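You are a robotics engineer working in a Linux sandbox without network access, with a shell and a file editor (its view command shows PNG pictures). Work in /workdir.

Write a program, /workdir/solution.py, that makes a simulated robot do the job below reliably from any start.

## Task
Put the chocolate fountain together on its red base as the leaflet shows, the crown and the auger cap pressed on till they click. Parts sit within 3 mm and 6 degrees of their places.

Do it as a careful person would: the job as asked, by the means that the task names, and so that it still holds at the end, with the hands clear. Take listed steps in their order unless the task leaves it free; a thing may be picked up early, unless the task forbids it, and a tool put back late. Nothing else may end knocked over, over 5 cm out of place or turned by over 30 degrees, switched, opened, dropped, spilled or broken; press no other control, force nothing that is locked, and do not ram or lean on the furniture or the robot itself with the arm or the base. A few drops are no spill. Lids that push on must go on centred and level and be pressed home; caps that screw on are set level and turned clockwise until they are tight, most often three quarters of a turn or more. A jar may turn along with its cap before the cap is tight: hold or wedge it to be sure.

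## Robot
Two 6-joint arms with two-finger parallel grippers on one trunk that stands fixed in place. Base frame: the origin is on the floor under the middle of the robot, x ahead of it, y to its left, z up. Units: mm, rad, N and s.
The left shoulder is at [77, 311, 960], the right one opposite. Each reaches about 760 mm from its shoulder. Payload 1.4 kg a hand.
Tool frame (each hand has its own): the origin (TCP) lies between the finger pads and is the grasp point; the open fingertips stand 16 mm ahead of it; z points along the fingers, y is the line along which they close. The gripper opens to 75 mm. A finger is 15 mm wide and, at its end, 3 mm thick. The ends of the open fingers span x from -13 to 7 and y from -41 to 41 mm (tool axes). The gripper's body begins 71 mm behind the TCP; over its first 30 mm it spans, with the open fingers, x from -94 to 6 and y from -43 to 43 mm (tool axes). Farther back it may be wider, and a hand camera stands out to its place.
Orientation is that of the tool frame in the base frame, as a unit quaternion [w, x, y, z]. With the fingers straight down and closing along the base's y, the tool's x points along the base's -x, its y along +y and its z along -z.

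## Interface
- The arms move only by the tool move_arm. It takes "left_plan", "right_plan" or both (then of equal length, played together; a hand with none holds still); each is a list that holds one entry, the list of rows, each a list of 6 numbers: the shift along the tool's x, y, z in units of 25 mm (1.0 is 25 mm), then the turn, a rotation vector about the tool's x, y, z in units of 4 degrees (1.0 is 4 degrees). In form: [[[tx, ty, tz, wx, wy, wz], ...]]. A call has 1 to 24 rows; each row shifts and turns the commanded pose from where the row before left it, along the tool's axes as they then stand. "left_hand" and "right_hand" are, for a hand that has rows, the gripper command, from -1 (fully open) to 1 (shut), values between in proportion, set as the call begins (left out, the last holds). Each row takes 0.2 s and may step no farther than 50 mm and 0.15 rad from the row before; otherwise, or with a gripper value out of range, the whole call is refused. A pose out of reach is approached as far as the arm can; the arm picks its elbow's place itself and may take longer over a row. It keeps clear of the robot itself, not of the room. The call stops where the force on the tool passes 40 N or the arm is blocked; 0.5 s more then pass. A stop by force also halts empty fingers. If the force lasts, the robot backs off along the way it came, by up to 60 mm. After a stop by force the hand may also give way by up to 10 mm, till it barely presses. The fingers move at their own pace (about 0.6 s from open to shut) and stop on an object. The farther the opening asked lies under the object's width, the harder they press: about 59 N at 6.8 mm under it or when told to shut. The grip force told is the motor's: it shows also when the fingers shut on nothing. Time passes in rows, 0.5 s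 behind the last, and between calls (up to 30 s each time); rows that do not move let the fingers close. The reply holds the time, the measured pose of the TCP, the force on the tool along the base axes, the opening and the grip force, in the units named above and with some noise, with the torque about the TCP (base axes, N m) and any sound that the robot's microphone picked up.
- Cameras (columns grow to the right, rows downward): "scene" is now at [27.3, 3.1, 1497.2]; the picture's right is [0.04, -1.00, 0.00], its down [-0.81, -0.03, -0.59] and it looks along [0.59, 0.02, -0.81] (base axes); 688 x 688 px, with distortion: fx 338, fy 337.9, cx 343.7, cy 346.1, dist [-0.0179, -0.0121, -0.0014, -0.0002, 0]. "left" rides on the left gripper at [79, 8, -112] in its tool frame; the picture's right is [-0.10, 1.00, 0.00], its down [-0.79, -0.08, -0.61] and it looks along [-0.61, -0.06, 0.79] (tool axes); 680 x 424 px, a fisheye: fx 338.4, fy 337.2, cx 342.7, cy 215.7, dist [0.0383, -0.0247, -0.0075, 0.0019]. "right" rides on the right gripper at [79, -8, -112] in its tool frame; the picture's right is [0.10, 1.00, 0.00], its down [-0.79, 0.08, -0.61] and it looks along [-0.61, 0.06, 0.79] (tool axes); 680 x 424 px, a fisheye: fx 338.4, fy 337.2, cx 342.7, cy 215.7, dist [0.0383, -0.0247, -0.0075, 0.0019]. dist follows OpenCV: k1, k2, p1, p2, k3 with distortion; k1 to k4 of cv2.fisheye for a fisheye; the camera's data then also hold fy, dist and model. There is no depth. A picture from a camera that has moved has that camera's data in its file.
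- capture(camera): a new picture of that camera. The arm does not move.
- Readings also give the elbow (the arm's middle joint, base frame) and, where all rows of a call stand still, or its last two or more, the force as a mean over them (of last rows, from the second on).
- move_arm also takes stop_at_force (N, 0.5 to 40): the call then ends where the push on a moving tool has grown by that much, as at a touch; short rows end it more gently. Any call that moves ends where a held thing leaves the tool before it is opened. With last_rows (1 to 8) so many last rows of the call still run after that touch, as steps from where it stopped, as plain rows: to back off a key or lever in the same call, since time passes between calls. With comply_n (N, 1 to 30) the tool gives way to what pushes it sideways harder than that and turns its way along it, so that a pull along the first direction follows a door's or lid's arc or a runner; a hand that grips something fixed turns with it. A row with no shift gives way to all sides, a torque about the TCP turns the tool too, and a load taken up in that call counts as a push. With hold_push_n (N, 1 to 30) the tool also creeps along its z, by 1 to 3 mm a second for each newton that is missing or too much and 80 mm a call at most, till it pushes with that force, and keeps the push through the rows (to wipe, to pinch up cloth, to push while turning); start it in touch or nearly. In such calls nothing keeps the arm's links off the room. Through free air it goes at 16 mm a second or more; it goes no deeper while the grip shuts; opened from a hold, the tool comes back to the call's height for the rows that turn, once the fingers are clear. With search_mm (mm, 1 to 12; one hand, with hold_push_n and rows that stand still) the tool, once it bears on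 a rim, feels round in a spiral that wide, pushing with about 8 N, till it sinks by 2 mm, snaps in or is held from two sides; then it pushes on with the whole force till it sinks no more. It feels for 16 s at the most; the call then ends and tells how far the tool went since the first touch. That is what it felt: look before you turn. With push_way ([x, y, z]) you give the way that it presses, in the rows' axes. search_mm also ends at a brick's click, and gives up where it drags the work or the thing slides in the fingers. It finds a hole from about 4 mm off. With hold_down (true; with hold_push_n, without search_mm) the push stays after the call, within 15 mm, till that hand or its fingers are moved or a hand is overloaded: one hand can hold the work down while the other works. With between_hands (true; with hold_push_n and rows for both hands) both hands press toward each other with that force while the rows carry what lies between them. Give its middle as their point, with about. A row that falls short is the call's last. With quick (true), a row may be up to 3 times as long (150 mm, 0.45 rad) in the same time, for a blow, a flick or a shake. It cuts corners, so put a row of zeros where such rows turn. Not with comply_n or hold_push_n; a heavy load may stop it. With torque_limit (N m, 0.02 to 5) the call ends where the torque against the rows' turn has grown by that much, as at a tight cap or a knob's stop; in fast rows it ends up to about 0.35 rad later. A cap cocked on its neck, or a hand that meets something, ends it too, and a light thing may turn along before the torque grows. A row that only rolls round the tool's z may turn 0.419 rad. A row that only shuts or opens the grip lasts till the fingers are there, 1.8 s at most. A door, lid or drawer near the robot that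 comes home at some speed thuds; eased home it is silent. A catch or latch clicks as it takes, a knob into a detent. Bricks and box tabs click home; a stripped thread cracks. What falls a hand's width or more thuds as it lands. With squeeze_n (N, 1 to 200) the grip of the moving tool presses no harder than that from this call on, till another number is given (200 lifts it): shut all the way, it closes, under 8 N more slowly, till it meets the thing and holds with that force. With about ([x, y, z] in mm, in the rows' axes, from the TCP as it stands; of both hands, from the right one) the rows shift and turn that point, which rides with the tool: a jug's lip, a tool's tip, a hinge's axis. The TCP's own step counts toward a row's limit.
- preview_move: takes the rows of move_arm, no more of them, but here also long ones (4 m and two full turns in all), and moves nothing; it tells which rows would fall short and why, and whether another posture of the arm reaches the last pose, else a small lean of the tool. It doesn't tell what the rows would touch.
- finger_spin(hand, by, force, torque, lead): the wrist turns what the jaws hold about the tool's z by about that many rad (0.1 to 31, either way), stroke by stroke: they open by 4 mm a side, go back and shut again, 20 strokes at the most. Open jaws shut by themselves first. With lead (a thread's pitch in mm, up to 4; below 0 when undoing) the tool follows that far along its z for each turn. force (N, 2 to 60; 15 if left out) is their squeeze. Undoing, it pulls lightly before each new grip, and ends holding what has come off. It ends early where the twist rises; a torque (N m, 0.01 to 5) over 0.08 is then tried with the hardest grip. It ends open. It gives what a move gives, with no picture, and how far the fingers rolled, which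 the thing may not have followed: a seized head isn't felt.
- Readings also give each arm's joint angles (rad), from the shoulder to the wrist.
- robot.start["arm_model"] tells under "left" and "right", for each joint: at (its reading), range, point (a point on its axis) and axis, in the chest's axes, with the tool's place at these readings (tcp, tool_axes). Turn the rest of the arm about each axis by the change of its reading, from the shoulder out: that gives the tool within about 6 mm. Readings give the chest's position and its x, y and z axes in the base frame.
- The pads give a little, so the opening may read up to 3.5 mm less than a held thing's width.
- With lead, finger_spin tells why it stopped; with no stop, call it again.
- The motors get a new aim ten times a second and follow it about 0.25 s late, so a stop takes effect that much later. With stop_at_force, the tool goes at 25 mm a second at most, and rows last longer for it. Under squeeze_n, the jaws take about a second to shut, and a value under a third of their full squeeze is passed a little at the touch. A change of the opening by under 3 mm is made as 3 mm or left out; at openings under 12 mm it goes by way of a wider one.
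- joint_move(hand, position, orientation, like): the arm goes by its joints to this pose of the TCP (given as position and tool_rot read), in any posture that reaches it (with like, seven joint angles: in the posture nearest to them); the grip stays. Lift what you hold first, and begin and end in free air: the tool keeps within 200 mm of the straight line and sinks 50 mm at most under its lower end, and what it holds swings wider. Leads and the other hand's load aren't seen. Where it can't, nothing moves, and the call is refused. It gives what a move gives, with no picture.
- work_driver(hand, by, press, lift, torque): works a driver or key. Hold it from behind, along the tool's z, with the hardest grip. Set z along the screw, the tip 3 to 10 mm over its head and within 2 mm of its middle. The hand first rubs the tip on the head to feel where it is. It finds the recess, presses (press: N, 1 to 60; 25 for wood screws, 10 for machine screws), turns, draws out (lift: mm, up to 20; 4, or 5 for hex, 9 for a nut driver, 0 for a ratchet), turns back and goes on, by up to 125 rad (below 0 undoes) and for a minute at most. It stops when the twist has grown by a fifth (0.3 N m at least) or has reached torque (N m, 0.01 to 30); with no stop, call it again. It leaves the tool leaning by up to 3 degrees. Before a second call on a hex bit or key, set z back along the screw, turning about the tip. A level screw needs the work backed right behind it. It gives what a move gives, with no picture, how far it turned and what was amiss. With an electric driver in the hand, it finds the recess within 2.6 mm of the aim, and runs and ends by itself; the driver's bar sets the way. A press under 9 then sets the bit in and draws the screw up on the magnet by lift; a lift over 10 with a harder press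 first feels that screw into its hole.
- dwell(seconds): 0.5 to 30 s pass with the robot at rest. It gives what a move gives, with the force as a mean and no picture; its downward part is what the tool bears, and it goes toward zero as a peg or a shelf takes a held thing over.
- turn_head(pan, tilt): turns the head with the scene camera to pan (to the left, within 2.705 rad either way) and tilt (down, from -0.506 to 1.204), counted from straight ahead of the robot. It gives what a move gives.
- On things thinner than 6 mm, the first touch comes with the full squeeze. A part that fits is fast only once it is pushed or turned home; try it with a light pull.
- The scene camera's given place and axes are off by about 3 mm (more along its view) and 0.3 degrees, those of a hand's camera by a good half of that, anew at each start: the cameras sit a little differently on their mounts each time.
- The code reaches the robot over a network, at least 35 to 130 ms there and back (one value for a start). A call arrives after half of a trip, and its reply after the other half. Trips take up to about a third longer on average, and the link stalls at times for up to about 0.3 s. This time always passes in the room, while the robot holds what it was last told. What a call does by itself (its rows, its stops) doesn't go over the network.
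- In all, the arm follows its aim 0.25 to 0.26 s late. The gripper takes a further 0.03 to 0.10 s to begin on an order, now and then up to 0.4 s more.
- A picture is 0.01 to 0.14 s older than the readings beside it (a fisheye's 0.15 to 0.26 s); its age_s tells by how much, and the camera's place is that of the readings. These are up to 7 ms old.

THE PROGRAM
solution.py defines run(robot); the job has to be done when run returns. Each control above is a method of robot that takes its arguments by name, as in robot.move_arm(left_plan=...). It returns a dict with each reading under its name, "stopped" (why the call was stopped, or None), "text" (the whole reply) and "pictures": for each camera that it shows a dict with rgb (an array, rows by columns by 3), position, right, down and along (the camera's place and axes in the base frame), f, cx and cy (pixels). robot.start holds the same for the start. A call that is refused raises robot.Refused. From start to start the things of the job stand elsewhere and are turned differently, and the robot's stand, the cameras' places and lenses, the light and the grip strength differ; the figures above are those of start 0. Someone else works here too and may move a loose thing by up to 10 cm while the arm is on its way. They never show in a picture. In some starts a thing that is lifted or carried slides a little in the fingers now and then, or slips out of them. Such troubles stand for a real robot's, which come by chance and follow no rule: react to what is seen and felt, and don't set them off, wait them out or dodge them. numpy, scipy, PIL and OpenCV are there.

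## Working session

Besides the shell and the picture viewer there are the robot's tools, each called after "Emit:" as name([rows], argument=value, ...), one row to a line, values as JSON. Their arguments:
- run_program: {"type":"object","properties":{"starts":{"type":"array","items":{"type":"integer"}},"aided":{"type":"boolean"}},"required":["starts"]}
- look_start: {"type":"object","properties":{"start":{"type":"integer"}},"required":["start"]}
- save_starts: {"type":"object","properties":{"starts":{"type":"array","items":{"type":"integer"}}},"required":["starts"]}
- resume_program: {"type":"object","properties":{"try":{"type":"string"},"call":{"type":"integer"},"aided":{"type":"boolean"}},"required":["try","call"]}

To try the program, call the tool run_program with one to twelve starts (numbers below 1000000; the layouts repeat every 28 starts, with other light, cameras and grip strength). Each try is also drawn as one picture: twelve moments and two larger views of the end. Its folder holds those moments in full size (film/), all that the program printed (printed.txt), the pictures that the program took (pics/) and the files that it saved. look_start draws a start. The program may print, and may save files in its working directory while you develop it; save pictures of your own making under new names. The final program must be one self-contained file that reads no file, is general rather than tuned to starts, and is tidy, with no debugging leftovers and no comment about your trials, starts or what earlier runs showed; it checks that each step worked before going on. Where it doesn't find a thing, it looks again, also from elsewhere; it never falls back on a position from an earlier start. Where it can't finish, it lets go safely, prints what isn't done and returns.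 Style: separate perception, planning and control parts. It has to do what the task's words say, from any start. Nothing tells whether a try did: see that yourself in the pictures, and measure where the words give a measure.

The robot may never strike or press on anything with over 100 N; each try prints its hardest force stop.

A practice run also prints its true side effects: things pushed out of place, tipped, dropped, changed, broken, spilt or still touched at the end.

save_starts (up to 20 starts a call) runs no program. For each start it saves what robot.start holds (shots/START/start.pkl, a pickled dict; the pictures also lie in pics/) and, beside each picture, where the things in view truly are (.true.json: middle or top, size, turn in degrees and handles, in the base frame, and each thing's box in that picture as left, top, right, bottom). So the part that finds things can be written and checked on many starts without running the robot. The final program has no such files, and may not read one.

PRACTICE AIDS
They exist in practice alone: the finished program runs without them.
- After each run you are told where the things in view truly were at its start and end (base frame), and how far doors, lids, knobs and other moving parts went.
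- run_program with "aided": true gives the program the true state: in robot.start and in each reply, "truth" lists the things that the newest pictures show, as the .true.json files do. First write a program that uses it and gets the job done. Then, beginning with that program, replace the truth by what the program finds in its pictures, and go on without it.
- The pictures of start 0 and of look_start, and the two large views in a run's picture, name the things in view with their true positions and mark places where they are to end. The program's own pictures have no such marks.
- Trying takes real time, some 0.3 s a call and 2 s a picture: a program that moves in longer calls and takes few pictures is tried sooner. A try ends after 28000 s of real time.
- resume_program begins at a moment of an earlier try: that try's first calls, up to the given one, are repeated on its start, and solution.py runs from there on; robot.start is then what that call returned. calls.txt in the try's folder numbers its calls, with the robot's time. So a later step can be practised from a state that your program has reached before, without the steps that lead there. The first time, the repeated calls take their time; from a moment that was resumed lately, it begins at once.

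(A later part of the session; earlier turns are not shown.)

```bash
cd /workdir; cat src/0_head.py src/1_models.py
```

```text
"""Puts the chocolate fountain together on its red base.

Models      the parts as bodies of revolution, the arms and the hands
Perception  finds the parts, and fits their outlines to every picture to track
            both the parts and the errors of the arms' readings
Planning    chooses arms, grips, viewpoints and free paths
Control     moves the soft arms onto planned poses and checks every step

Lengths are in mm, angles in rad; poses are 4 x 4 frames in the robot's base frame.
"""
import contextlib
import functools
import itertools
from dataclasses import dataclass

import cv2
import numpy as np
from scipy import ndimage
from scipy.interpolate import interp1d
from scipy.spatial import ConvexHull
from scipy.spatial.transform import Rotation, Slerp

SIDES = ("left", "right")
DEG = np.pi / 180
UP = np.array([0.0, 0.0, 1.0])


# ============================================================== Geometry

def unit(v):
    v = np.asarray(v, float)
    return v / (np.linalg.norm(v, axis=-1, keepdims=True) + 1e-12)


def turn(rotvec):
    return Rotation.from_rotvec(rotvec).as_matrix()


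def rotvec(rotation):
    return Rotation.from_matrix(rotation).as_rotvec()


def frame(position=(0, 0, 0), rotation=np.eye(3)):
    position, rotation = np.asarray(position, float), np.asarray(rotation, float)
    pose = np.zeros(np.broadcast_shapes(position.shape[:-1], rotation.shape[:-2]) + (4, 4))
    pose[..., :3, :3], pose[..., :3, 3], pose[..., 3, 3] = rotation, position, 1
    return pose


def nudge(twist):
    """The frame that is shifted by twist[:3] and turned by twist[3:]."""
    return frame(twist[:3], cv2.Rodrigues(np.array(twist[3:], float))[0])


def inverse(pose):
    back = np.swapaxes(pose[..., :3, :3], -1, -2)
    return frame(-(back @ pose[..., :3, 3:])[..., 0], back)


def apply(pose, points):
    """Points (n x 3) carried by one frame or by a stack of frames."""
    return np.asarray(points, float) @ np.swapaxes(pose[..., :3, :3], -1, -2) + pose[..., None, :3, 3]


def skew(v):
    return np.array([[0, -v[2], v[1]], [v[2], 0, -v[0]], [-v[1], v[0], 0]])


def adjoint(pose):
    """Takes a twist in the pose's own axes to the axes that the pose is given in."""
    rotation = pose[:3, :3]
    return np.block([[rotation, skew(pose[:3, 3]) @ rotation], [np.zeros((3, 3)), rotation]])


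def aligning(start, end):
    """The shortest rotation that takes one direction to another."""
    axis = np.cross(start, end)
    return turn(unit(axis) * np.arctan2(np.linalg.norm(axis), np.dot(start, end)))


def angle_between(a, b):
    return np.arctan2(np.linalg.norm(np.cross(a, b), axis=-1), np.sum(a * b, axis=-1))


def hand_rotation(yaw, tilt):
    """Fingers that close horizontally and lean from the vertical by tilt, towards yaw."""
    yaw, tilt = np.broadcast_arrays(yaw, tilt)
    ahead = np.stack([np.cos(yaw), np.sin(yaw), 0 * yaw], -1)
    along = ahead * np.sin(tilt)[..., None] - UP * np.cos(tilt)[..., None]
    across = np.cross(UP, ahead)
    return np.stack([np.cross(across, along), across, along], -1)


# ============================================================== Models

TABLE = 730.0

CREASE, SMOOTH, FAINT, UNSEEN = 1, 0, -1, -2


class Shape:
    """A body of revolution about z.

    Its profile runs counter-clockwise through rows (r, z, mark). A CREASE shows as a line from
    any side, a SMOOTH row only as a part of the outline, a FAINT row not at all; behind an
    UNSEEN row, the outline up to the next row is not used either. Showing is the share of the
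    lines that is not covered by features which the profile leaves out."""

    def __init__(self, rows, showing=1.0):
        rows, self.showing = np.array(rows, float), showing
        self.start, self.mark = rows[:, :2], rows[:, 2]
        self.end = np.roll(self.start, -1, 0)
        self.normal = unit((self.end - self.start)[:, ::-1] * [1, -1])
        self.radius, self.height = self.start.max(0)
        stout = np.maximum(self.start, [min(self.radius, 13), -np.inf])
        self.hull = ConvexHull(np.vstack([stout, stout * [-1, 1]])).equations

    def distance(self, points):
        """Roughly how far points are outside the body's convex hull."""
        flat = np.stack([np.hypot(points[..., 0], points[..., 1]), points[..., 2]], -1)
        planes = self.hull[self.hull[:, 0] > -1e-6]
        return (flat @ planes[:, :2].T + planes[:, 2]).max(-1)

    def surface(self, count):
        """Points on the rings of the profile."""
        a = np.linspace(0, 2 * np.pi, count, endpoint=False)
        return np.vstack([np.c_[r * np.cos(a), r * np.sin(a), np.full(count, z)] for r, z in self.start])

    def outline(self, eye, step):
        """Points on the lines that an eye sees, and the lines' directions."""
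        far, bearing = np.hypot(eye[0], eye[1]) + 1e-6, np.arctan2(eye[1], eye[0])
        points, tangents = [], []
        for i, (r, z) in enumerate(self.start):
            if r == 0 or self.mark[i] < SMOOTH:
                continue
            a = np.linspace(0, 2 * np.pi, max(12, int(2 * np.pi * r / step)), endpoint=False)
            before, after = (n[0] * (far * np.cos(a) - r) + n[1] * (eye[2] - z) > 0
                             for n in (self.normal[i - 1], self.normal[i]))
            a = a[(before != after) | (before & (self.mark[i] == CREASE))] + bearing
            points.append(np.c_[r * np.cos(a), r * np.sin(a), np.full(len(a), z)])
            tangents.append(np.c_[-np.sin(a), np.cos(a), 0 * a])
        for start, end, n, mark in zip(self.start, self.end, self.normal, self.mark):
            if n[0] < 0.05 or mark == UNSEEN:
                continue
            grazing = (n[0] * start[0] + n[1] * (start[1] - eye[2])) / (n[0] * far)
            if abs(grazing) >= 1:
                continue
            count = max(1, int(np.linalg.norm(end - start) / step))
            rz = start + ((np.arange(count) + 0.5) / count)[:, None] * (end - start)
            for a in bearing + np.arccos(grazing) * np.array([1, -1]):
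                plane = np.array([[np.cos(a), np.sin(a), 0], UP])
                points.append(rz @ plane)
                tangents.append(np.tile(unit(end - start) @ plane, (count, 1)))
        return np.vstack(points), np.vstack(tangents)

    def hides(self, points, eye, skip=1.5):
        """Which of the points the body hides from the eye."""
        length = np.linalg.norm(eye - points, axis=1, keepdims=True)
        ray = (eye - points) / length
        dr, dz = (self.end - self.start).T
        dz = np.where(np.abs(dz) < 1e-3, 1e-3, dz)
        r0 = self.start[:, 0] + dr / dz * (points[:, 2:] - self.start[:, 1])
        r1 = dr / dz * ray[:, 2:]
        a = np.sum(ray[:, :2] ** 2, 1, keepdims=True) - r1 * r1 + 1e-12
        b = np.sum(points[:, :2] * ray[:, :2], 1, keepdims=True) - r0 * r1
        c = np.sum(points[:, :2] ** 2, 1, keepdims=True) - r0 * r0
        root = np.sqrt(np.maximum(b * b - a * c, 0))
        hidden = np.zeros(len(points), bool)
        for t in ((-b - root) / a, (-b + root) / a):
            share = (points[:, 2:] + t * ray[:, 2:] - self.start[:, 1]) / dz
            hidden |= np.any((root > 0) & (t > skip) & (t < length) & (share >= 0) & (share <= 1), 1)
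        return hidden


class OpenFingers:
    """The edges of the fully open fingers that their own camera sees, in the tool frame."""

    showing = 1.0
    OUTER = [(7, 39.65, 13), (7, 41.2, 5), (7, 42.85, -5), (7, 45.05, -15), (7, 49.4, -25), (7, 57.7, -45)]
    INNER = [(-6.8, 37.5, 13), (-14.3, 37.5, 5), (-24.7, 37.5, -10), (-40.4, 37.5, -35)]

    def outline(self, eye, step):
        points, tangents = [], []
        for edge, sign in itertools.product((self.OUTER, self.INNER), (1, -1)):
            for start, end in itertools.pairwise(np.array(edge) * [1, sign, 1]):
                count = int(np.linalg.norm(end - start) / step)
                points += list(np.linspace(start, end, count, endpoint=False))
                tangents += [unit(end - start)] * count
        return np.array(points), np.array(tangents)


def tier(radius, skirt):
    return Shape([(radius, 0, CREASE)] + [(r, z, SMOOTH) for r, z in skirt] + [
        (21.4, 14.9, CREASE), (21.3, 26.7, CREASE), (18.2, 26.7, CREASE), (18.3, 12.7, SMOOTH),
        (radius - 2, 0, FAINT)])


SHAPES = {
    "base": Shape([(0, 0, SMOOTH), (66.5, 0.5, CREASE), (69.3, 4.3, SMOOTH), (69, 41, SMOOTH),
                   (65.5, 50.5, SMOOTH), (58.8, 55.9, SMOOTH), (56, 57.9, CREASE), (11.7, 58.2, CREASE),
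                   (11.4, 70.5, SMOOTH), (3.9, 70.5, FAINT), (3.8, 83.3, SMOOTH), (0, 83.3, SMOOTH)]),
    "basin": Shape([(13.3, 0, FAINT), (58.4, -0.3, SMOOTH), (66, 3.3, SMOOTH), (71.9, 7.6, SMOOTH),
                    (76.7, 16.8, SMOOTH), (79.9, 29, CREASE), (79.1, 29, FAINT), (68.8, 6.9, CREASE),
                    (59.4, 2, CREASE), (22.1, 1.8, CREASE), (22.2, 12.5, CREASE), (21.7, 29.5, CREASE),
                    (19.4, 29.2, SMOOTH), (18.6, 14, CREASE), (13.2, 12.4, CREASE)], showing=0.9),
    "auger": Shape([(0, 0, SMOOTH), (12.7, 0, CREASE), (12.7, 14.3, FAINT), (5, 14.3, FAINT),
                    (5, 122, FAINT), (4.9, 145.3, CREASE), (3, 145.3, FAINT), (2.9, 157.5, SMOOTH),
                    (0, 157.5, SMOOTH)], showing=0.75),
    "tower": Shape([(17.5, 0, CREASE), (17.5, 42.1, FAINT), (20.9, 42.1, FAINT), (20.9, 45.3, CREASE),
                    (17.5, 45.5, CREASE), (17.5, 133.4, FAINT), (14.9, 133.5, CREASE), (14.9, 0, SMOOTH)]),
    "large tier": tier(54.8, [(50.1, 5.7), (37.8, 11.7)]),
    "medium tier": tier(43.8, [(40.4, 5.9), (32.1, 12.3)]),
    "small tier": tier(33.8, [(31.8, 5.8), (27, 12.3)]),
    "spacer": Shape([(21.8, 0, CREASE), (21.8, 15.5, SMOOTH), (18.5, 15.3, SMOOTH), (18.6, 0.2, CREASE)]),
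    "crown": Shape([(21.4, 0, CREASE), (21.5, 10.2, CREASE), (21.8, 13, CREASE), (27.7, 23.5, CREASE),
                    (25.8, 23.4, FAINT), (19.2, 13, CREASE), (15.1, 12.5, CREASE), (15, 10, FAINT),
                    (18.3, 10, FAINT), (18.3, 0, FAINT)], showing=0.9),
    "cap": Shape([(0, 0, SMOOTH), (10.7, 0, CREASE), (10.7, 18.7, SMOOTH), (7.9, 22.5, SMOOTH),
                  (4.2, 24.6, SMOOTH), (0, 25.2, SMOOTH)]),
    "stand": Shape([(0, 0, SMOOTH), (27.8, 0.2, CREASE), (27.8, 9.5, CREASE), (4, 9.5, UNSEEN),
                    (4, 22, FAINT), (0, 22, SMOOTH)]),
    "fingers": OpenFingers(),
}

# Rings (r, z) on each part's surface, and their colour.
COLOURS = {
    "base": [(69.5, 25, "red"), (63, 53.5, "red"), (40, 58.5, "steel")],
    "basin": [(45, 3, "steel"), (72, 18, "steel")],
    "large tier": [(36, 12.5, "steel"), (46, 8, "steel")],
    "medium tier": [(33, 12.5, "steel")],
    "small tier": [(26, 13, "steel")],
    "crown": [(22, 19, "steel")],
    "spacer": [(22, 8, "dark"), (18.2, 8, "dark")],
    "tower": [(14.5, 122, "dark")],
    "cap": [(10.8, 9, "red"), (5, 24.5, "red")],
    "stand": [(21, 10, "wood")],
}


class Kinematics:
    """A six-joint arm: a vertical axis, three parallel ones, and two that meet in the wrist."""

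    def __init__(self, model, chest):
        used = [0, 1, 3, 4, 5, 6]
        self.rest = frame(np.add(model["tcp"], chest),
                          Rotation.from_matrix(np.transpose(model["tool_axes"])).as_matrix())
        self.points = np.array(model["point"])[used] + chest
        axes, along = unit(np.array(model["axis"])[used]), self.rest[:3, 2]
        self.points[4] += axes[4] * np.dot(self.points[5] - self.points[4], axes[4])
        link = unit(self.points[4] - self.points[3])
        sense = np.sign([axes[0] @ UP, 1, 1, 1, axes[4] @ np.cross(axes[1], link), axes[5] @ along])
        self.axes = axes * sense[:, None]
        self.at = np.array(model["at"])[used] * sense
        self.limits = np.sort(np.array(model["range"])[used] * sense[:, None])
        self.foot = self.points[0]
        self.wrist = apply(inverse(self.rest), self.points[4:5])[0]
        outward = np.cross(axes[1], UP)
        self.bearing = np.arctan2(outward[1], outward[0])
        flat = (self.points[:5] - self.foot) @ (UP + 1j * outward)
        self.shoulder, (self.upper, self.lower, self.link) = flat[1], np.diff(flat[1:])
        self.bend_axis = self.rest[:3, :3].T @ self.axes[4]
        self.bend_at = np.arcsin(along @ np.cross(self.axes[4], link))

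    def links(self, q):
        """How each link has moved from its place in the model."""
        change, moved = np.asarray(q) - self.at, [np.eye(4)]
        for i, (axis, point) in enumerate(zip(self.axes, self.points)):
            k, a = skew(axis), change[..., i, None, None]
            rotation = np.eye(3) + np.sin(a) * k + (1 - np.cos(a)) * (k @ k)
            moved.append(moved[-1] @ frame(point - rotation @ point, rotation))
        return np.stack(moved[1:], -3)

    def tool(self, q):
        return self.links(q)[..., 5, :, :] @ self.rest

    def skeleton(self, q):
        """A point on each joint's axis, and the axes."""
        links = self.links(q)
        points = np.einsum("...ijk,ik->...ij", links[..., :3, :3], self.points) + links[..., :3, 3]
        return points, np.einsum("...ijk,ik->...ij", links[..., :3, :3], self.axes)

    def joints(self, pose):
        """The joint angles of a pose, elbow up; NaN where it is too far."""
        wrist = apply(pose, [self.wrist])[..., 0, :] - self.foot
        bearing = np.arctan2(wrist[..., 1], wrist[..., 0])
        outward = np.stack([np.cos(bearing), np.sin(bearing), 0 * bearing], -1)
        plane, pitch_axis, along = UP + 1j * outward, np.cross(UP, outward), pose[..., :3, 2]
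        link = np.sum(along * plane, -1)
        link = link / np.abs(link)
        span = np.sum(wrist * plane, -1) - self.shoulder - link * abs(self.link)
        a, b, c = abs(self.upper), abs(self.lower), np.abs(span)
        with np.errstate(invalid="ignore"):
            upper = span * np.exp(-1j * np.arccos((a * a + c * c - b * b) / (2 * a * c)))
            lower = span * np.exp(1j * np.arccos((b * b + c * c - a * a) / (2 * b * c)))
            pitches = [np.angle(upper / self.upper), np.angle(lower / self.lower), np.angle(link / self.link)]
        link = UP * link.real[..., None] + outward * link.imag[..., None]
        bend_axis = np.cross(pitch_axis, link)
        bend = np.arcsin(np.sum(along * np.cross(bend_axis, link), -1)) - self.bend_at
        rolled = pose[..., :3, :3] @ self.bend_axis
        roll = np.arctan2(np.sum(np.cross(bend_axis, rolled) * along, -1), np.sum(bend_axis * rolled, -1))
        return self.at + np.stack([bearing - self.bearing, pitches[0], pitches[1] - pitches[0],
                                   pitches[2] - pitches[1], bend, roll], -1)

    def margin(self, q):
        """How far a posture is from the joints' ends, a stretched elbow and a flat wrist."""
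        spare = np.array([[0.1, 0.1, 0.45, 0.1, 0.3, 0.1], [0.1, 0.1, 0.3, 0.1, 0.3, 0.1]])
        return np.minimum(q - self.limits[:, 0] - spare[0], self.limits[:, 1] - spare[1] - q).min(-1)

    def torques(self, q):
        """Roughly what the arm's weight loads each joint with, in N m."""
        points, axes = self.skeleton(q)
        centres = np.vstack([(points[1:4] + points[2:5]) / 2, points[5] + 20 * axes[5]])
        weights = -9.81e-3 * np.array([1.3, 1.0, 0.4, 1.0])[:, None] * UP
        carried = np.arange(6)[:, None] <= [1, 2, 3, 5]
        moments = np.cross(centres - points[:, None], weights)
        return np.einsum("jk,jkl,jl->j", carried, moments, axes)

    def levers(self, q):
        """What each joint is loaded with by a newton that pushes the tool up, in N m."""
        points, axes = self.skeleton(q)
        return np.sum(np.cross(self.tool(q)[:3, 3] - points, UP) * axes, 1) / 1000


def box(xs, ys, zs):
    return np.array(list(itertools.product(xs, ys, zs)), float)


# The plate that both arms stand on, as the corners of a box.
PLATE = np.array([[-90, -430, 825], [160, 430, 866]])


def hand_pieces(gap):
    """The hand as convex pieces in the tool frame: two fingers, rail, motor, camera, bracket."""
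    finger = np.array([(7, 0, 16), (7, 3, 16), (-3, 0, 16), (-3, 3, 16), (-13, 0, 5), (-13, 4, 5),
                       (7, 0, -55), (7, 25, -52), (-64, 0, -47), (-64, 25, -52)]) + [0, gap / 2, 0]
    wide = max(46, gap / 2 + 25)
    return [finger, finger * [1, -1, 1],
            box((-94, 8), (-wide, wide), (-55, -95)), box((-74, -14), (-30, 30), (-95, -190)),
            box((67, 95), (-21, 21), (-100, -130)), box((-14, 70), (-10, 10), (-118, -140))]


def link_balls(kinematics, q):
    """Balls (centres, radii) round the arm from its shoulder to its wrist."""
    joints = kinematics.skeleton(q)[0]
    shares = np.linspace(0, 1, 6)[:, None]
    limbs = [joints[..., i, None, :] * (1 - shares) + joints[..., i + 1, None, :] * shares for i in (1, 2)]
    return np.concatenate(limbs + [joints[..., 4:5, :]], -2), np.r_[[55] * 6, [50] * 6, 58]
```

```bash
cd /workdir; cat src/2_perception.py
```

```text
# ============================================================== Perception

class View:
    """A picture, its lens and its edges."""

    DIRECTIONS = 12

    def __init__(self, camera, picture):
        self.camera = camera
        axes = np.transpose([picture["right"], picture["down"], picture["along"]])
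        self.given = frame(picture["position"], Rotation.from_matrix(axes).as_matrix())
        self.focal = np.array([picture["f"], picture["fy"]])
        self.centre = np.array([picture["cx"], picture["cy"]])
        self.dist, self.fisheye = picture["dist"], picture["model"] == "fisheye"
        self.rgb = picture["rgb"].astype(np.float32)
        self.size = np.array(self.rgb.shape[1::-1])
        self.smooth = cv2.GaussianBlur(self.rgb, (0, 0), 0.6)
        self.edge_maps = {}

    def pixels(self, points):
        """Where points that are given in the camera's axes show."""
        k, (x, y, z) = self.dist, np.moveaxis(points, -1, 0)
        if self.fisheye:
            r = np.hypot(x, y) + 1e-9
            t = np.arctan2(r, z)
            gain = t * np.polyval([k[3], k[2], k[1], k[0], 1], t * t) / r
            return np.stack([x * gain, y * gain], -1) * self.focal + self.centre
        x, y = x / np.maximum(z, 1), y / np.maximum(z, 1)
        r2 = np.minimum(x * x + y * y, 3)
        gain = 1 + r2 * (k[0] + r2 * (k[1] + r2 * k[4]))
        return np.stack([x * gain + 2 * k[2] * x * y + k[3] * (r2 + 2 * x * x),
                         y * gain + k[2] * (r2 + 2 * y * y) + 2 * k[3] * x * y], -1) * self.focal + self.centre

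    def shows(self, points):
        pixels = self.pixels(points)
        inside = np.all((pixels > 4) & (pixels < self.size - 5), -1)
        return inside & (angle_between(points, UP) < 58 * DEG)

    def normals(self, points, tangents):
        along = unit(self.pixels(points + 0.1 * tangents) - self.pixels(points))
        return along[:, ::-1] * [-1, 1]

    def edge_map(self, slack):
        """For each direction, how much each pixel looks like an edge, give or take slack pixels."""
        if slack not in self.edge_maps:
            if slack:
                disc = cv2.getStructuringElement(cv2.MORPH_ELLIPSE, (2 * slack + 1,) * 2)
                maps = [cv2.GaussianBlur(cv2.dilate(m, disc), (0, 0), 0.6 * slack) for m in self.edge_map(0)]
            else:
                image = cv2.GaussianBlur(22 * np.sqrt(self.rgb + 8), (0, 0), 0.9)
                gx, gy = (cv2.Sobel(image, cv2.CV_32F, *d, scale=1 / 8) for d in ((1, 0), (0, 1)))
                xx, xy, yy = (cv2.transform(m, np.full((1, 3), 1 / 3)) for m in (gx * gx, gx * gy, gy * gy))
                power = xx + yy + 1e-6
                clear = np.sqrt(power) / (np.sqrt(power) + 4)
                maps = []
                for a in np.arange(self.DIRECTIONS) * np.pi / self.DIRECTIONS:
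                    c, s = np.float32(np.cos(a)), np.float32(np.sin(a))
                    share = (c * c * xx + 2 * c * s * xy + s * s * yy) / power
                    maps.append(clear * (np.square(np.square(share)) - 0.27))
            self.edge_maps[slack] = np.array(maps)
        return self.edge_maps[slack]

    def edginess(self, pixels, normals, slack=0):
        """The edge map's value for line points; pixels may hold many placings of the same points."""
        direction = np.rint(np.arctan2(normals[:, 1], normals[:, 0]) / np.pi * self.DIRECTIONS).astype(int)
        u, v = (np.clip(pixels[..., i] + 0.5, 0, self.size[i] - 1).astype(np.int32) for i in (0, 1))
        return self.edge_map(slack)[direction % self.DIRECTIONS, v, u]

    def nearest_edges(self, pixels, normals, reach):
        """How far along its normal each line point has an edge, its strength, and whether it runs along the line."""
        joined = (np.linalg.norm(np.diff(pixels, axis=0), axis=1) < 5) & (np.sum(normals[1:] * normals[:-1], 1) > 0.85)
        index = np.arange(len(pixels))
        before, after = index - np.r_[False, joined], index + np.r_[joined, False]

        def along_lines(values):
            for _ in range(2):
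                values = (values[before] + values + values[after]) / 3
            return values

        step = 0.5
        offsets = np.arange(-reach - 1, reach + 1.01, step)
        tangents, profile = normals[:, ::-1] * [-1, 1], 0
        for aside in (-0.8, 0.8):
            grid = (pixels + aside * tangents)[:, None] + offsets[:, None] * normals[:, None]
            profile = profile + cv2.remap(self.smooth, grid.astype(np.float32), None, cv2.INTER_CUBIC,
                                          borderMode=cv2.BORDER_REPLICATE) / 2
        slope = np.sqrt(np.mean(along_lines(profile[:, 2:] - profile[:, :-2]) ** 2, 2)) / (2 * step)
        a, b, c = slope[:, :-2], slope[:, 1:-1], slope[:, 2:]
        peak = (b >= a) & (b > c)
        offsets = offsets[2:-2] + peak * step * 0.5 * (a - c) / np.minimum(a - 2 * b + c, -1e-6)
        best = np.argmax(peak * b / (b + 4) * np.exp(-0.5 * (offsets / (0.6 * reach)) ** 2), 1)
        offsets, strength = offsets[index, best], (b * peak)[index, best]
        parallel = along_lines(self.edginess(pixels + offsets[:, None] * normals, normals)) > 0.05
        return offsets, strength, parallel


class Belief:
    """A Gaussian over named blocks of numbers."""

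    def __init__(self):
        self.mean, self.cov, self.blocks = np.zeros(0), np.zeros((0, 0)), {}

    def reset(self, name, sigma, mean=0.0):
        """Makes a block independent of the rest; sigma is a vector or a root of the covariance."""
        root = np.diag(sigma) if np.ndim(sigma) == 1 else sigma
        if name not in self.blocks:
            self.blocks[name] = np.arange(len(root)) + len(self.mean)
            self.mean, self.cov = np.pad(self.mean, (0, len(root))), np.pad(self.cov, (0, len(root)))
        self.fade(self.blocks[name], 0, root @ root.T)
        self.mean[self.blocks[name]] = mean

    def fade(self, index, keep, noise):
        """Scales some of the numbers by keep and adds noise with the given covariance."""
        scale = np.ones(len(self.mean))
        scale[index] = keep
        self.mean, self.cov = self.mean * scale, self.cov * np.outer(scale, scale)
        self.cov[np.ix_(index, index)] += noise


class ArmState:
    """An arm's readings and a model of how its true pose differs from them.

    The errors are six rows of six: joint offsets, sag under load, play, slack that changes with
    the posture, and the misplacement of the arm's foot and of the camera on the hand."""

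    SIGMA = np.array([np.array([1, 1, 1, 3.5, 1.5, 3.5]) * DEG,
                      np.array([0, 0.03, 0.08, 0.3, 0.7, 0]) * DEG,
                      np.array([0.08, 0.03, 0.03, 0.04, 0.05, 0.05]) * DEG,
                      np.array([0.05, 0.05, 0.05, 0.08, 0.08, 0.08]) * DEG,
                      [12, 12, 12, 0.3 * DEG, 0.8 * DEG, 0.3 * DEG],
                      [1.1, 1.1, 2.2, 0.25 * DEG, 0.25 * DEG, 0.25 * DEG]])
    USUAL = np.array([[0] * 6, [0, 0.04, 0, 0.4, 0.5, 0], [0.12, 0.01, 0.01, 0.02, 0.05, 0.05],
                      [0] * 6, [0] * 6, [0] * 6]) * DEG
    PLAY = 0.12 * DEG

    def __init__(self, side, start, belief):
        self.side, self.belief = side, belief
        self.kinematics = Kinematics(start["arm_model"][side], start["chest position"])
        self.mount = inverse(self.kinematics.rest) @ View(side, start["pictures"][side]).given
        belief.reset(side, self.SIGMA.ravel(), self.USUAL.ravel())
        self.block = belief.blocks[side]
        self.q, self.lag = self.kinematics.at, np.zeros(6)
        self.push = 0.0     # with which the tool bears down on something, in N
        self.read(start)

    def read(self, reply):
        w, x, y, z = reply[self.side + "_tool_rot"]
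        self.gap = reply[self.side + "_finger_gap"]
        self.force = np.array(reply[self.side + "_force"])
        self.move_to(frame(reply[self.side + "_position"], Rotation.from_quat([x, y, z, w]).as_matrix()))

    def move_to(self, reading):
        q = self.kinematics.joints(reading)
        q = q if np.all(np.isfinite(q)) else self.q
        travel = q - self.q
        keep = np.exp(-np.abs(travel) / 0.2 - np.linalg.norm(travel) / 1.0)
        self.belief.fade(self.block[18:24], keep, np.diag((1 - keep ** 2) * self.SIGMA[3] ** 2))
        self.reading, self.q, self.lag = reading, q, np.clip(self.lag - travel / self.PLAY, -1, 1)
        self.weight, self.levers = self.kinematics.torques(q), self.kinematics.levers(q)
        self.leftover = inverse(self.kinematics.tool(q)) @ reading

    @property
    def load(self):
        return self.weight + self.push * self.levers

    def errors(self, mean):
        """The joints' errors, and the frame by which the whole arm is misplaced."""
        offset, sag, play, slack, stand, _ = mean[self.block].reshape(6, 6)
        foot = frame(self.kinematics.foot)
        return offset + sag * self.load + play * self.lag + slack, foot @ nudge(stand) @ inverse(foot)

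    def tool(self, mean):
        """The true pose of the tool, and how it twists with each number of the belief."""
        bent, stand = self.errors(mean)
        points, axes = self.kinematics.skeleton(self.q + bent)
        screws = adjoint(stand) @ np.vstack([np.cross(points, axes).T, axes.T])
        jacobian = np.zeros((6, len(mean)))
        jacobian[:, self.block[:30]] = np.hstack([screws, screws * self.load, screws * self.lag, screws,
                                                  adjoint(frame(self.kinematics.foot))])
        return stand @ self.kinematics.tool(self.q + bent) @ self.leftover, jacobian

    def camera(self, mean):
        pose, jacobian = self.tool(mean)
        pose = pose @ self.mount @ nudge(mean[self.block[30:]])
        jacobian[:, self.block[30:]] = adjoint(pose)
        return pose, jacobian

    def joints_for(self, pose):
        """What the joints read when the tool truly has the pose (or each of a stack of poses)."""
        bent, stand = self.errors(self.belief.mean)
        return self.kinematics.joints(inverse(stand) @ pose @ inverse(self.leftover)) - bent

    def true_tool(self, q):
        bent, stand = self.errors(self.belief.mean)
        return stand @ self.kinematics.tool(q + bent) @ self.leftover


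def spread(aside, height, lean):
    return np.array([aside, aside, height, lean * DEG, lean * DEG, 0])


# How unsure a part's pose is when it has just been found or let go, and how much it may
# shift from one look to the next.
ON_TABLE, ON_PEG, SETTLING = spread(4, 0.3, 0.1), spread(0.6, 0.5, 1), spread(1, 1.5, 1.2)
ASKEW, MOVED = spread(3, 8, 4), spread(45, 0, 0)
HELD_CREEP, STACK_CREEP, WOBBLE = spread(0.1, 0.15, 0.15), spread(0.08, 0.03, 0.08), spread(0.2, 0.1, 0.4)
IN_FINGERS = np.array([1.8, 0.5, 1.8, 0.7 * DEG, 3 * DEG, 0.7 * DEG])


@dataclass(eq=False)
class Part:
    """A thing with a known shape that rests in the room, on another part or in a hand."""
    kind: str
    nominal: np.ndarray = None
    parent: object = None

    @property
    def shape(self):
        return SHAPES[self.kind]


@dataclass
class Fit:
    """How well a part's lines lie on a picture's edges, and how unlikely that place was."""
    points: int
    quality: float
    surprise: float

    @property
    def good(self):
        return self.quality > 0.45 + 0.6 / np.sqrt(self.points) and self.surprise < 30


def good_share(fits):
    """How many of the lines in sight belong to good fits."""
    fits = [fit for fit in fits if fit]
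    return sum(fit.points for fit in fits if fit.good) / max(1, sum(fit.points for fit in fits))


class World:
    """What is known of the arms, the cameras and the parts."""

    SPACING = 3.0
    FEWEST = 14

    def __init__(self, start):
        self.belief, self.parts, self.missed = Belief(), [], []
        self.belief.reset("scene", [3, 3, 10, 0.4 * DEG, 0.4 * DEG, 0.4 * DEG])
        self.belief.reset("misfit", np.zeros(6))
        self.arms = {side: ArmState(side, start, self.belief) for side in SIDES}
        self.random = np.random.default_rng(0)

    def read(self, reply):
        for arm in self.arms.values():
            arm.read(reply)

    def read_view(self, view):
        """A hand's picture tells where its arm has come to rest."""
        if view.camera in self.arms:
            arm = self.arms[view.camera]
            arm.move_to(view.given @ inverse(arm.mount))

    def put(self, part, pose, sigma, parent=None):
        """From now on the part is taken to rest on parent, at about this pose."""
        if part not in self.parts:
            self.parts.append(part)
        part.parent, part.nominal = parent, inverse(self.pose(parent)) @ pose
        self.belief.reset(part, sigma)

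    def forget(self, part):
        """The part's place is no longer known, nor that of what rests on it."""
        for other in self.carried(part):
            self.forget(other)
        self.parts.remove(part)

    def miss(self, part):
        """A close look has not shown the part where it was taken to be."""
        self.missed.append((part.kind, self.pose(part)[:3, 3]))
        self.forget(part)

    def misses(self, kind, spot):
        return sum(kind == other and np.linalg.norm(spot - place) < 12 for other, place in self.missed)

    def carried(self, carrier):
        return [part for part in self.parts if part.parent is carrier]

    def take(self, part, arm, doubt=1, slide=0):
        """From now on the part is taken to be centred between the arm's fingers, and lower by slide."""
        held = inverse(self.pose(arm)) @ self.pose(part) @ frame(-UP * slide)
        held = frame(held[:3, 3] * [1, 0, 1], aligning(held[:3, 2], unit(held[:3, 2] * [1, 0, 1])) @ held[:3, :3])
        self.put(part, self.pose(arm) @ held, adjoint(inverse(held)) * IN_FINGERS * doubt, arm)

    @contextlib.contextmanager
    def supposing(self, part):
        """Whatever is learnt within is dropped again."""
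        saved = self.belief.mean.copy(), self.belief.cov.copy(), part.nominal
        yield
        self.belief.mean, self.belief.cov, part.nominal = saved

    def loosen(self, part, sigma):
        self.belief.fade(self.belief.blocks[part], 1, np.diag(sigma ** 2))

    def room(self, spots):
        """How far each spot on the table is from the nearest part that stands on it."""
        return np.min([np.linalg.norm(self.pose(part)[:2, 3] - spots[..., :2], axis=-1) - part.shape.radius
                       for part in self.carried(None)] + [np.full(spots.shape[:-1], np.inf)], 0)

    def locate(self, thing, mean):
        """The pose of a part, a tool or a view's camera, with its jacobian."""
        if thing is None:
            return np.eye(4), np.zeros((6, len(mean)))
        if isinstance(thing, ArmState):
            return thing.tool(mean)
        if isinstance(thing, Part):
            pose, jacobian = self.locate(thing.parent, mean)
            block = self.belief.blocks[thing]
            pose = pose @ thing.nominal @ nudge(mean[block])
            jacobian[:, block] = adjoint(pose)
            return pose, jacobian
        if thing.camera in self.arms:
            return self.arms[thing.camera].camera(mean)
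        block, place = self.belief.blocks["scene"], frame(thing.given[:3, 3])
        jacobian = np.zeros((6, len(mean)))
        jacobian[:, block] = adjoint(place)
        return place @ nudge(mean[block]) @ inverse(place) @ thing.given, jacobian

    def pose(self, thing):
        return self.locate(thing, self.belief.mean)[0]

    def held(self, part):
        """A part's pose in the frame of what carries it."""
        return part.nominal @ nudge(self.belief.mean[self.belief.blocks[part]])

    def hider(self, eye):
        """A function that tells which points the parts and the arms hide from the eye."""
        bodies = [(part.shape, inverse(self.pose(part))) for part in self.parts]
        hulls, balls = [ConvexHull(box(*PLATE.T)).equations], []
        for arm in self.arms.values():
            tool = self.pose(arm)
            for piece in hand_pieces(arm.gap):
                planes = ConvexHull(apply(tool, piece)).equations - [0, 0, 0, 1.5]
                if np.max(planes @ np.r_[eye, 1]) > 0:
                    hulls.append(planes)
            balls += zip(*link_balls(arm.kinematics, arm.q))

        def hidden(points):
            rays = points - eye
            result = np.zeros(len(points), bool)

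            def passes(centre, radius):
                share = np.clip(rays @ (centre - eye) / np.sum(rays * rays, 1), 0, 1)
                return np.linalg.norm(eye + share[:, None] * rays - centre, axis=1) < radius

            for centre, radius in balls:
                result |= passes(centre, radius)
            for shape, back in bodies:
                middle = apply(inverse(back), [UP * shape.height / 2])[0]
                near = ~result & passes(middle, np.hypot(shape.radius, shape.height / 2))
                if near.any():
                    result[near] = shape.hides(apply(back, points[near]), apply(back, [eye])[0])
            for planes in hulls:
                a, b = points @ planes[:, :3].T + planes[:, 3], planes @ np.r_[eye, 1]
                share = a / np.where(a == b, 1e-9, a - b)
                result |= np.where(a > b, share, 0).max(1).clip(0) < np.where(a < b, share, 1).min(1).clip(None, 1)
            return result

        return hidden

    def lines(self, view, part, hidden):
        """The points of the part's lines that the view should show, and their directions."""
        pose = self.pose(part)
        seen = inverse(self.pose(view)) @ pose
        eye = inverse(seen)[:3, 3]
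        points, tangents = part.shape.outline(eye, self.SPACING * np.linalg.norm(eye) / view.focal[0])
        keep = view.shows(apply(seen, points))
        keep[keep] = ~hidden(apply(pose, points[keep]))
        return points[keep], tangents[keep]

    def project(self, view, part, points, tangents, mean):
        """Pixels and normals of line points, how they move with the part's twist, and that twist's jacobian."""
        (camera, camera_jacobian), (pose, jacobian) = self.locate(view, mean), self.locate(part, mean)
        misfit = self.belief.blocks["misfit"]
        jacobian = adjoint(inverse(pose)) @ (jacobian - camera_jacobian)
        jacobian[:, misfit] = np.eye(6)
        seen = inverse(camera) @ pose @ nudge(mean[misfit])
        spots = apply(seen, points)
        pixels = view.pixels(spots)
        shift = np.stack([view.pixels(spots + 0.01 * axis) - pixels for axis in seen[:3, :3].T], -1) / 0.01
        motion = np.concatenate([shift, np.cross(points[:, None], shift)], -1)
        return pixels, view.normals(spots, tangents @ seen[:3, :3].T), motion, jacobian

    def search(self, view, pixels, normals, motion):
        """The likeliest placing of the lines on the edges, in units of the columns of motion."""
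        pick = slice(None, None, 1 + len(pixels) // 120)
        pixels, normals, motion = pixels[pick], normals[pick], motion[pick]
        _, spread, modes = np.linalg.svd(np.einsum("nik,ni->nk", motion, normals), full_matrices=False)
        spread /= np.sqrt(len(pixels))
        if spread[0] < 0.5:
            return np.zeros(6)
        motion = (motion @ modes.T).reshape(-1, 6).astype(np.float32)
        best, scatter = np.zeros((1, 6)), np.full(6, 1.4)
        for slack in [s for s in (2, 1) if spread[0] > 2 * s] + [0, 0]:
            count = int(np.clip(60 * np.prod(np.maximum(1, spread * scatter / (1 + slack))), 400, 12000))
            noise = self.random.normal(size=(count, 6)) * scatter * (spread > 0.3)
            trials = np.vstack([best, best[np.arange(count) % len(best)] + noise])
            placed = pixels.astype(np.float32) + (trials.astype(np.float32) @ motion.T).reshape(len(trials), -1, 2)
            score = view.edginess(placed, normals, slack).mean(1) - 0.004 * np.sum(trials ** 2, 1)
            best = trials[np.argsort(-score)[:4 + 12 * slack]]
            scatter = np.minimum(1, (0.5 + 0.6 * slack) / (spread + 1e-9))
        return best[0] @ modes

    def fit(self, view, part, hidden):
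        """Fits a part's lines to the view. A good fit goes into the belief; None: it is not in sight."""
        belief = self.belief
        points, tangents = self.lines(view, part, hidden)
        if len(points) < self.FEWEST:
            return None
        eye = (inverse(self.pose(part)) @ self.pose(view))[:3, 3] - points.mean(0)
        pixel, size = np.linalg.norm(eye) / view.focal[0], np.sqrt(points.var(0).sum())
        blurred = np.r_[0.15 * pixel, 0.15 * pixel, 0.25 * pixel * np.linalg.norm(eye) / size, [0.2 * pixel / size] * 3]
        belief.reset("misfit", adjoint(frame(points.mean(0), aligning(UP, unit(eye)))) * blurred)

        pixels, normals, motion, jacobian = self.project(view, part, points, tangents, belief.mean)
        variances, axes = np.linalg.eigh(jacobian @ belief.cov @ jacobian.T)
        sigmas = np.sqrt(np.maximum(variances, 1e-12))
        pull = axes @ (self.search(view, pixels, normals, motion @ (axes * sigmas)) / sigmas)
        mean = belief.mean + belief.cov @ jacobian.T @ pull
        for reach in (3, 2, 2, 1.5):
            pixels, normals, motion, jacobian = self.project(view, part, points, tangents, mean)
            offsets, strength, parallel = view.nearest_edges(pixels, normals, reach)
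            across = np.einsum("nik,ni->nk", motion, normals)
            target = offsets + across @ jacobian @ (mean - belief.mean)
            spread, left = jacobian @ belief.cov @ jacobian.T, offsets
            for _ in range(4):
                weight = strength ** 2 / (strength ** 2 + 9) / (1 + (3.5 * left / reach) ** 2) ** 2
                information = (across.T * weight) @ across
                damping = np.linalg.inv(np.eye(6) + information @ spread)
                pull = damping @ (across.T * weight) @ target
                left = target - across @ spread @ pull
            mean = belief.mean + belief.cov @ jacobian.T @ pull
        on_edge = (np.abs(left) < 0.9) & (strength > 1.2) & parallel
        result = Fit(len(points), np.mean(on_edge) / part.shape.showing, pull @ spread @ pull)
        if result.good:
            gain = belief.cov @ jacobian.T
            belief.mean, belief.cov = mean, belief.cov - gain @ damping @ information @ gain.T
            belief.cov = (belief.cov + belief.cov.T) / 2
        return result

    def fit_fingers(self, view):
        """Finds how a camera sits on its hand from the outline of the open fingers."""
        fingers = Part("fingers", np.eye(4), self.arms[view.camera])
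        self.belief.reset(fingers, np.zeros(6))
        return self.fit(view, fingers, lambda points: np.zeros(len(points), bool))

    def retake(self, part, views):
        """Drops what is known of how a held part sits, but for how far the views show it to have slid."""
        arm = part.parent
        room = part.shape.height + 12 - inverse(self.held(part))[2, 3]

        def merit(slide):
            with self.supposing(part):
                self.take(part, arm, 1.3, slide)
                fits = [fit for view in views if (fit := self.fit(view, part, self.hider(self.pose(view)[:3, 3])))]
            quality = sum(fit.quality * fit.points for fit in fits) / max(1, sum(fit.points for fit in fits))
            return quality - 0.08 * bool(slide)

        self.take(part, arm, 1.3, max(np.arange(-5, max(room, 6), 5), key=merit))

    def observe(self, view):
        """Fits every part in sight; returns a Fit for each."""
        hidden = self.hider(self.pose(view)[:3, 3])
        counts = {part: len(self.lines(view, part, hidden)[0]) for part in self.parts}
        order = sorted((part for part in self.parts if counts[part] >= self.FEWEST), key=counts.get, reverse=True)
        prior, outcomes = (self.belief.mean, self.belief.cov), []
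        for first in order[:3]:
            self.belief.mean, self.belief.cov = prior[0].copy(), prior[1].copy()
            fits = {part: self.fit(view, part, hidden) for part in sorted(order, key=lambda p: p is not first)}
            fits = {part: fit for part, fit in fits.items() if fit}
            support = sum(np.sqrt(fit.points) for fit in fits.values() if fit.good)
            outcomes.append((support, fits, self.belief.mean, self.belief.cov))
            if support >= 0.6 * sum(np.sqrt(fit.points) for fit in fits.values()):
                break
        if not outcomes:
            return {}
        _, fits, self.belief.mean, self.belief.cov = max(outcomes, key=lambda outcome: outcome[0])
        return fits

    def follow(self, view, carrier):
        """Fits a part and all that rests on it anew, as it may have been moved; returns whether they showed."""
        prior = self.belief.mean.copy(), self.belief.cov.copy()
        group, hidden = [carrier, *self.carried(carrier)], self.hider(self.pose(view)[:3, 3])
        for doubt in (MOVED, MOVED / 5):
            self.loosen(carrier, doubt)
            group.sort(key=lambda part: -len(self.lines(view, part, hidden)[0]))
            if good_share([self.fit(view, part, self.hider(self.pose(view)[:3, 3])) for part in group]) > 0.6:
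                return True
        self.belief.mean, self.belief.cov = prior
        return False
```

```bash
cd /workdir; cat src/3_finding.py
```

```text
def ramp(value, start, end):
    return np.clip((value - start) / (end - start), 0, 1)


class Survey:
    """Looks over the table in one view for parts that stand upright, and for what else is on it."""

    AREA = np.array([[130, -620], [850, 620]])
    TILE = 40
    SURE = 0.76

    def __init__(self, world, view):
        self.world, self.view = world, view
        camera = world.pose(view)
        self.eye, self.back = camera[:3, 3], inverse(camera)
        self.hidden = world.hider(self.eye)
        self.colours = self.sort_colours()

    def pixels(self, points):
        return self.view.pixels(apply(self.back, points))

    def sees(self, points):
        return self.view.shows(apply(self.back, points)) & ~self.hidden(points)

    def sample(self, image, pixels):
        u, v = (np.clip(pixels[..., i] + 0.5, 0, self.view.size[i] - 1).astype(np.int32) for i in (0, 1))
        return image[v, u]

    def sort_colours(self):
        """How well each pixel fits each named colour, judged against the table's own."""
        logs = np.log(cv2.GaussianBlur(self.view.rgb, (0, 0), 0.8) + 12)
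        middle = box(np.arange(250, 600, 8), np.arange(-260, 300, 8), [TABLE])
        samples = self.sample(logs, self.pixels(middle[self.sees(middle)])).reshape(-1, 3)
        samples = samples if len(samples) > 50 else logs[::8, ::8].reshape(-1, 3)
        green = samples @ [-0.5, 1, -0.5]
        difference = logs - np.median(samples[green >= np.median(green)], 0)
        pink, warm, light = (difference @ np.float32(w) for w in ([0.5, -1, 0.5], [1, 0, -1], [1 / 3] * 3))
        neutral = ramp(np.abs(warm), 0.25, 0.12)
        rough = cv2.morphologyEx(light, cv2.MORPH_GRADIENT, np.ones((3, 3), np.uint8))
        plain = neutral * ramp(light, -0.7, -0.45) * ramp(rough, 0.2, 0.08)
        return {"red": ramp(pink, 0.15, 0.3) * ramp(warm, 0.3, 0.6),
                "wood": ramp(warm, 0.12, 0.25) * ramp(pink, 0.2, 0.1) * ramp(light, -0.8, -0.55),
                "dark": ramp(light, -0.35, -0.8) * neutral,
                "steel": ramp(pink, 0.02, 0.05) * neutral * ramp(light, -1.1, -0.7),
                "table": ramp(np.abs(pink), 0.05, 0.03) * plain, "plain": plain}

    def rings(self, kind, spot):
        """The points of the part's coloured rings that would show, and a ring of table round it."""
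        shape, a = SHAPES[kind], np.linspace(0, 2 * np.pi, 20, endpoint=False)
        for r, z, colour in COLOURS[kind] + [(shape.radius + 10.5, 0, "table")]:
            points = np.c_[r * np.cos(a), r * np.sin(a), np.full(len(a), z)]
            points = points[~shape.hides(points, self.eye - spot)]
            if len(points):
                yield points + spot, colour

    def match(self, kind, spot, shifts, careful=False):
        """How much edges and colours speak for the part at spot + each shift.

        A careful match leaves out what known things hide."""
        shape, view, eye = SHAPES[kind], self.view, self.eye - spot

        def placed(points):
            pixels = self.pixels(points)
            return pixels + np.tensordot(shifts, self.pixels(points + np.eye(3)[:, None]) - pixels, 1)

        def shown(points):
            return self.sees(points) if careful else np.ones(len(points), bool)

        rings = [(points[shown(points)], colour) for points, colour in self.rings(kind, spot)]
        if len(rings) < 2 or any(len(points) == 0 for points, _ in rings):
            return np.zeros(len(shifts))
        *own, around = [self.sample(self.colours[colour], placed(points)).mean(1) for points, colour in rings]
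        likely = (np.mean(own, 0) > 0.25) & (around > 0.2)
        score = likely * 0.3 * (np.mean(own, 0) + around)
        if likely.any():
            points, tangents = shape.outline(eye, World.SPACING * np.linalg.norm(eye) / view.focal[0])
            keep = np.flatnonzero(~shape.hides(points, eye))
            keep = keep[::1 + len(keep) // 100]
            seen = shown(points[keep] + spot)
            if seen.mean() < 0.55:
                return np.zeros(len(shifts))
            points, tangents, shifts = points[keep[seen]] + spot, tangents[keep[seen]], shifts[likely]
            normals = view.normals(apply(self.back, points), tangents @ self.back[:3, :3].T)
            score[likely] += view.edginess(placed(points), normals).mean(1)
        return score

    def best_near(self, kind, spot, span, careful=False):
        pixel = np.linalg.norm(self.eye - spot) / self.view.focal[0]
        steps = np.linspace(-span / 2, span / 2, int((2.5 if careful else 1.1) * span / pixel) + 2)
        shifts = box(steps, steps, [0])
        score = self.match(kind, spot, shifts, careful)
        return score.max(), spot + shifts[score.argmax()]

    def find(self, parts):
        """Looks for parts whose place is not known, and puts those it finds into the world."""
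        tiles = box(*(np.arange(low, high, self.TILE) for low, high in self.AREA.T), [TABLE])
        tiles = tiles[self.view.shows(apply(self.back, tiles))]
        table = tiles[self.sample(self.colours["table"], self.pixels(tiles)) > 0.5]
        tiles = tiles[np.any(np.linalg.norm(tiles[:, None] - table, axis=2) < 125, 1)]
        leads = []
        for kind in dict.fromkeys(part.kind for part in parts):
            peaks = sorted((self.best_near(kind, tile, self.TILE) for tile in tiles), key=lambda peak: -peak[0])
            leads += [(kind, spot) for score, spot in peaks[:12] if score > 0.45]
        missing = list(parts)
        while missing:
            wanted = {part.kind: part for part in missing}
            leads = [(kind, spot) for kind, spot in leads
                     if kind in wanted and self.world.room(spot) > SHAPES[kind].radius - 4]
            matches = [self.best_near(kind, spot, 6, careful=True) for kind, spot in leads]
            scores = [score - 0.15 * self.world.misses(kind, spot) for (kind, _), (score, spot) in zip(leads, matches)]
            if max(scores, default=0) < self.SURE:
                break
            best = np.argmax(scores)
            part = wanted[leads.pop(best)[0]]
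            self.world.put(part, frame(matches[best][1]), ON_TABLE)
            hidden = self.world.hider(self.eye)
            fit = self.world.fit(self.view, part, hidden)
            if fit and fit.good:
                missing.remove(part)
                self.hidden = hidden
            else:
                self.world.forget(part)
        return missing

    def silhouette(self, bodies):
        """The pixels that convex bodies cover, with a margin."""
        mask = np.zeros(self.view.size[::-1], np.uint8)
        for points in bodies:
            cv2.fillConvexPoly(mask, cv2.convexHull(np.rint(self.pixels(points)).astype(np.int32)), 1)
        return cv2.dilate(mask, np.ones((9, 9), np.uint8)) > 0

    def clutter(self, earlier=None):
        """How high unknown things may stand on the table; behind parts that are off it, what an earlier look showed."""
        green, plain = self.colours["table"] > 0.5, self.colours["plain"] > 0.5
        bodies = {part: apply(self.world.pose(part), part.shape.surface(12)) for part in self.world.parts}
        known = self.silhouette([box(PLATE[:, 0], np.linspace(*PLATE[:, 1], 9), PLATE[:, 2]), *bodies.values()])
        xs, ys = (np.arange(low, high, Clutter.CELL) for low, high in self.AREA.T)
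        cells = box(xs, ys, [TABLE]).reshape(len(xs), len(ys), 3)

        def heights(taken, thinnest, highest):
            taken = ndimage.binary_opening(taken & ~known, np.ones((thinnest, thinnest)))
            patches = ndimage.label(taken, np.ones((3, 3)))[0]
            taken = ndimage.binary_dilation(taken & (np.bincount(patches.ravel()) > 25)[patches], iterations=2)
            levels = [self.sample(taken, self.pixels(cells + UP * z)) for z in np.arange(0, highest, Clutter.CELL)]
            return np.cumprod(levels, 0).sum(0) * Clutter.CELL

        def within(points, margin):
            planes = ConvexHull(points).equations
            return np.all(cells[..., :2] @ planes[:, :2].T + planes[:, 2] < -margin, -1)

        free = self.sample(green, self.pixels(cells)) & self.view.shows(apply(self.back, cells))
        free, covered = ndimage.binary_opening(free, iterations=4), self.sample(known, self.pixels(cells))
        top = cells[free][:, :2]
        on_table, in_front = within(top, 12), within(np.vstack([top, [0, 0]]), 0)
        beside = heights(~green & ~plain, 9, 70) * ~in_front
        result = np.where(on_table, heights(~green, 1, 150), beside)
        if earlier:
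            aloft = self.silhouette(body for part, body in bodies.items() if part.parent)
            result = np.where(self.sample(aloft, self.pixels(cells)), earlier.heights, result)
        # Behind the last of the table that shows, the leaflets lean back.
        behind = (np.cumsum((free | covered)[::-1], 0)[::-1] == 0) & free.any(0)
        result = np.maximum(result, np.minimum(np.cumsum(behind, 0) * 3 * Clutter.CELL, 270))
        return Clutter(self.AREA[0], result, on_table)


class Clutter:
    """The things that are no parts of the fountain, as heights over a grid on the table."""

    CELL = 6

    def __init__(self, corner, heights, on_table):
        self.corner, self.heights = np.r_[corner, TABLE], heights
        filled = np.arange(0, 340, self.CELL) < heights[..., None]
        self.field = ndimage.distance_transform_edt(~filled).astype(np.float32) * self.CELL - self.CELL / 2
        self.inland = ndimage.distance_transform_edt(on_table & (heights == 0)) * self.CELL

    def cell(self, points):
        index = np.rint((points - self.corner) / self.CELL).astype(int)
        return tuple(np.moveaxis(np.clip(index, 0, np.array(self.field.shape) - 1), -1, 0))

    def distance(self, points):
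        return self.field[self.cell(points)]

    def free_round(self, spots):
        """The radius of bare table round each spot."""
        return self.inland[self.cell(spots)[:2]]
```

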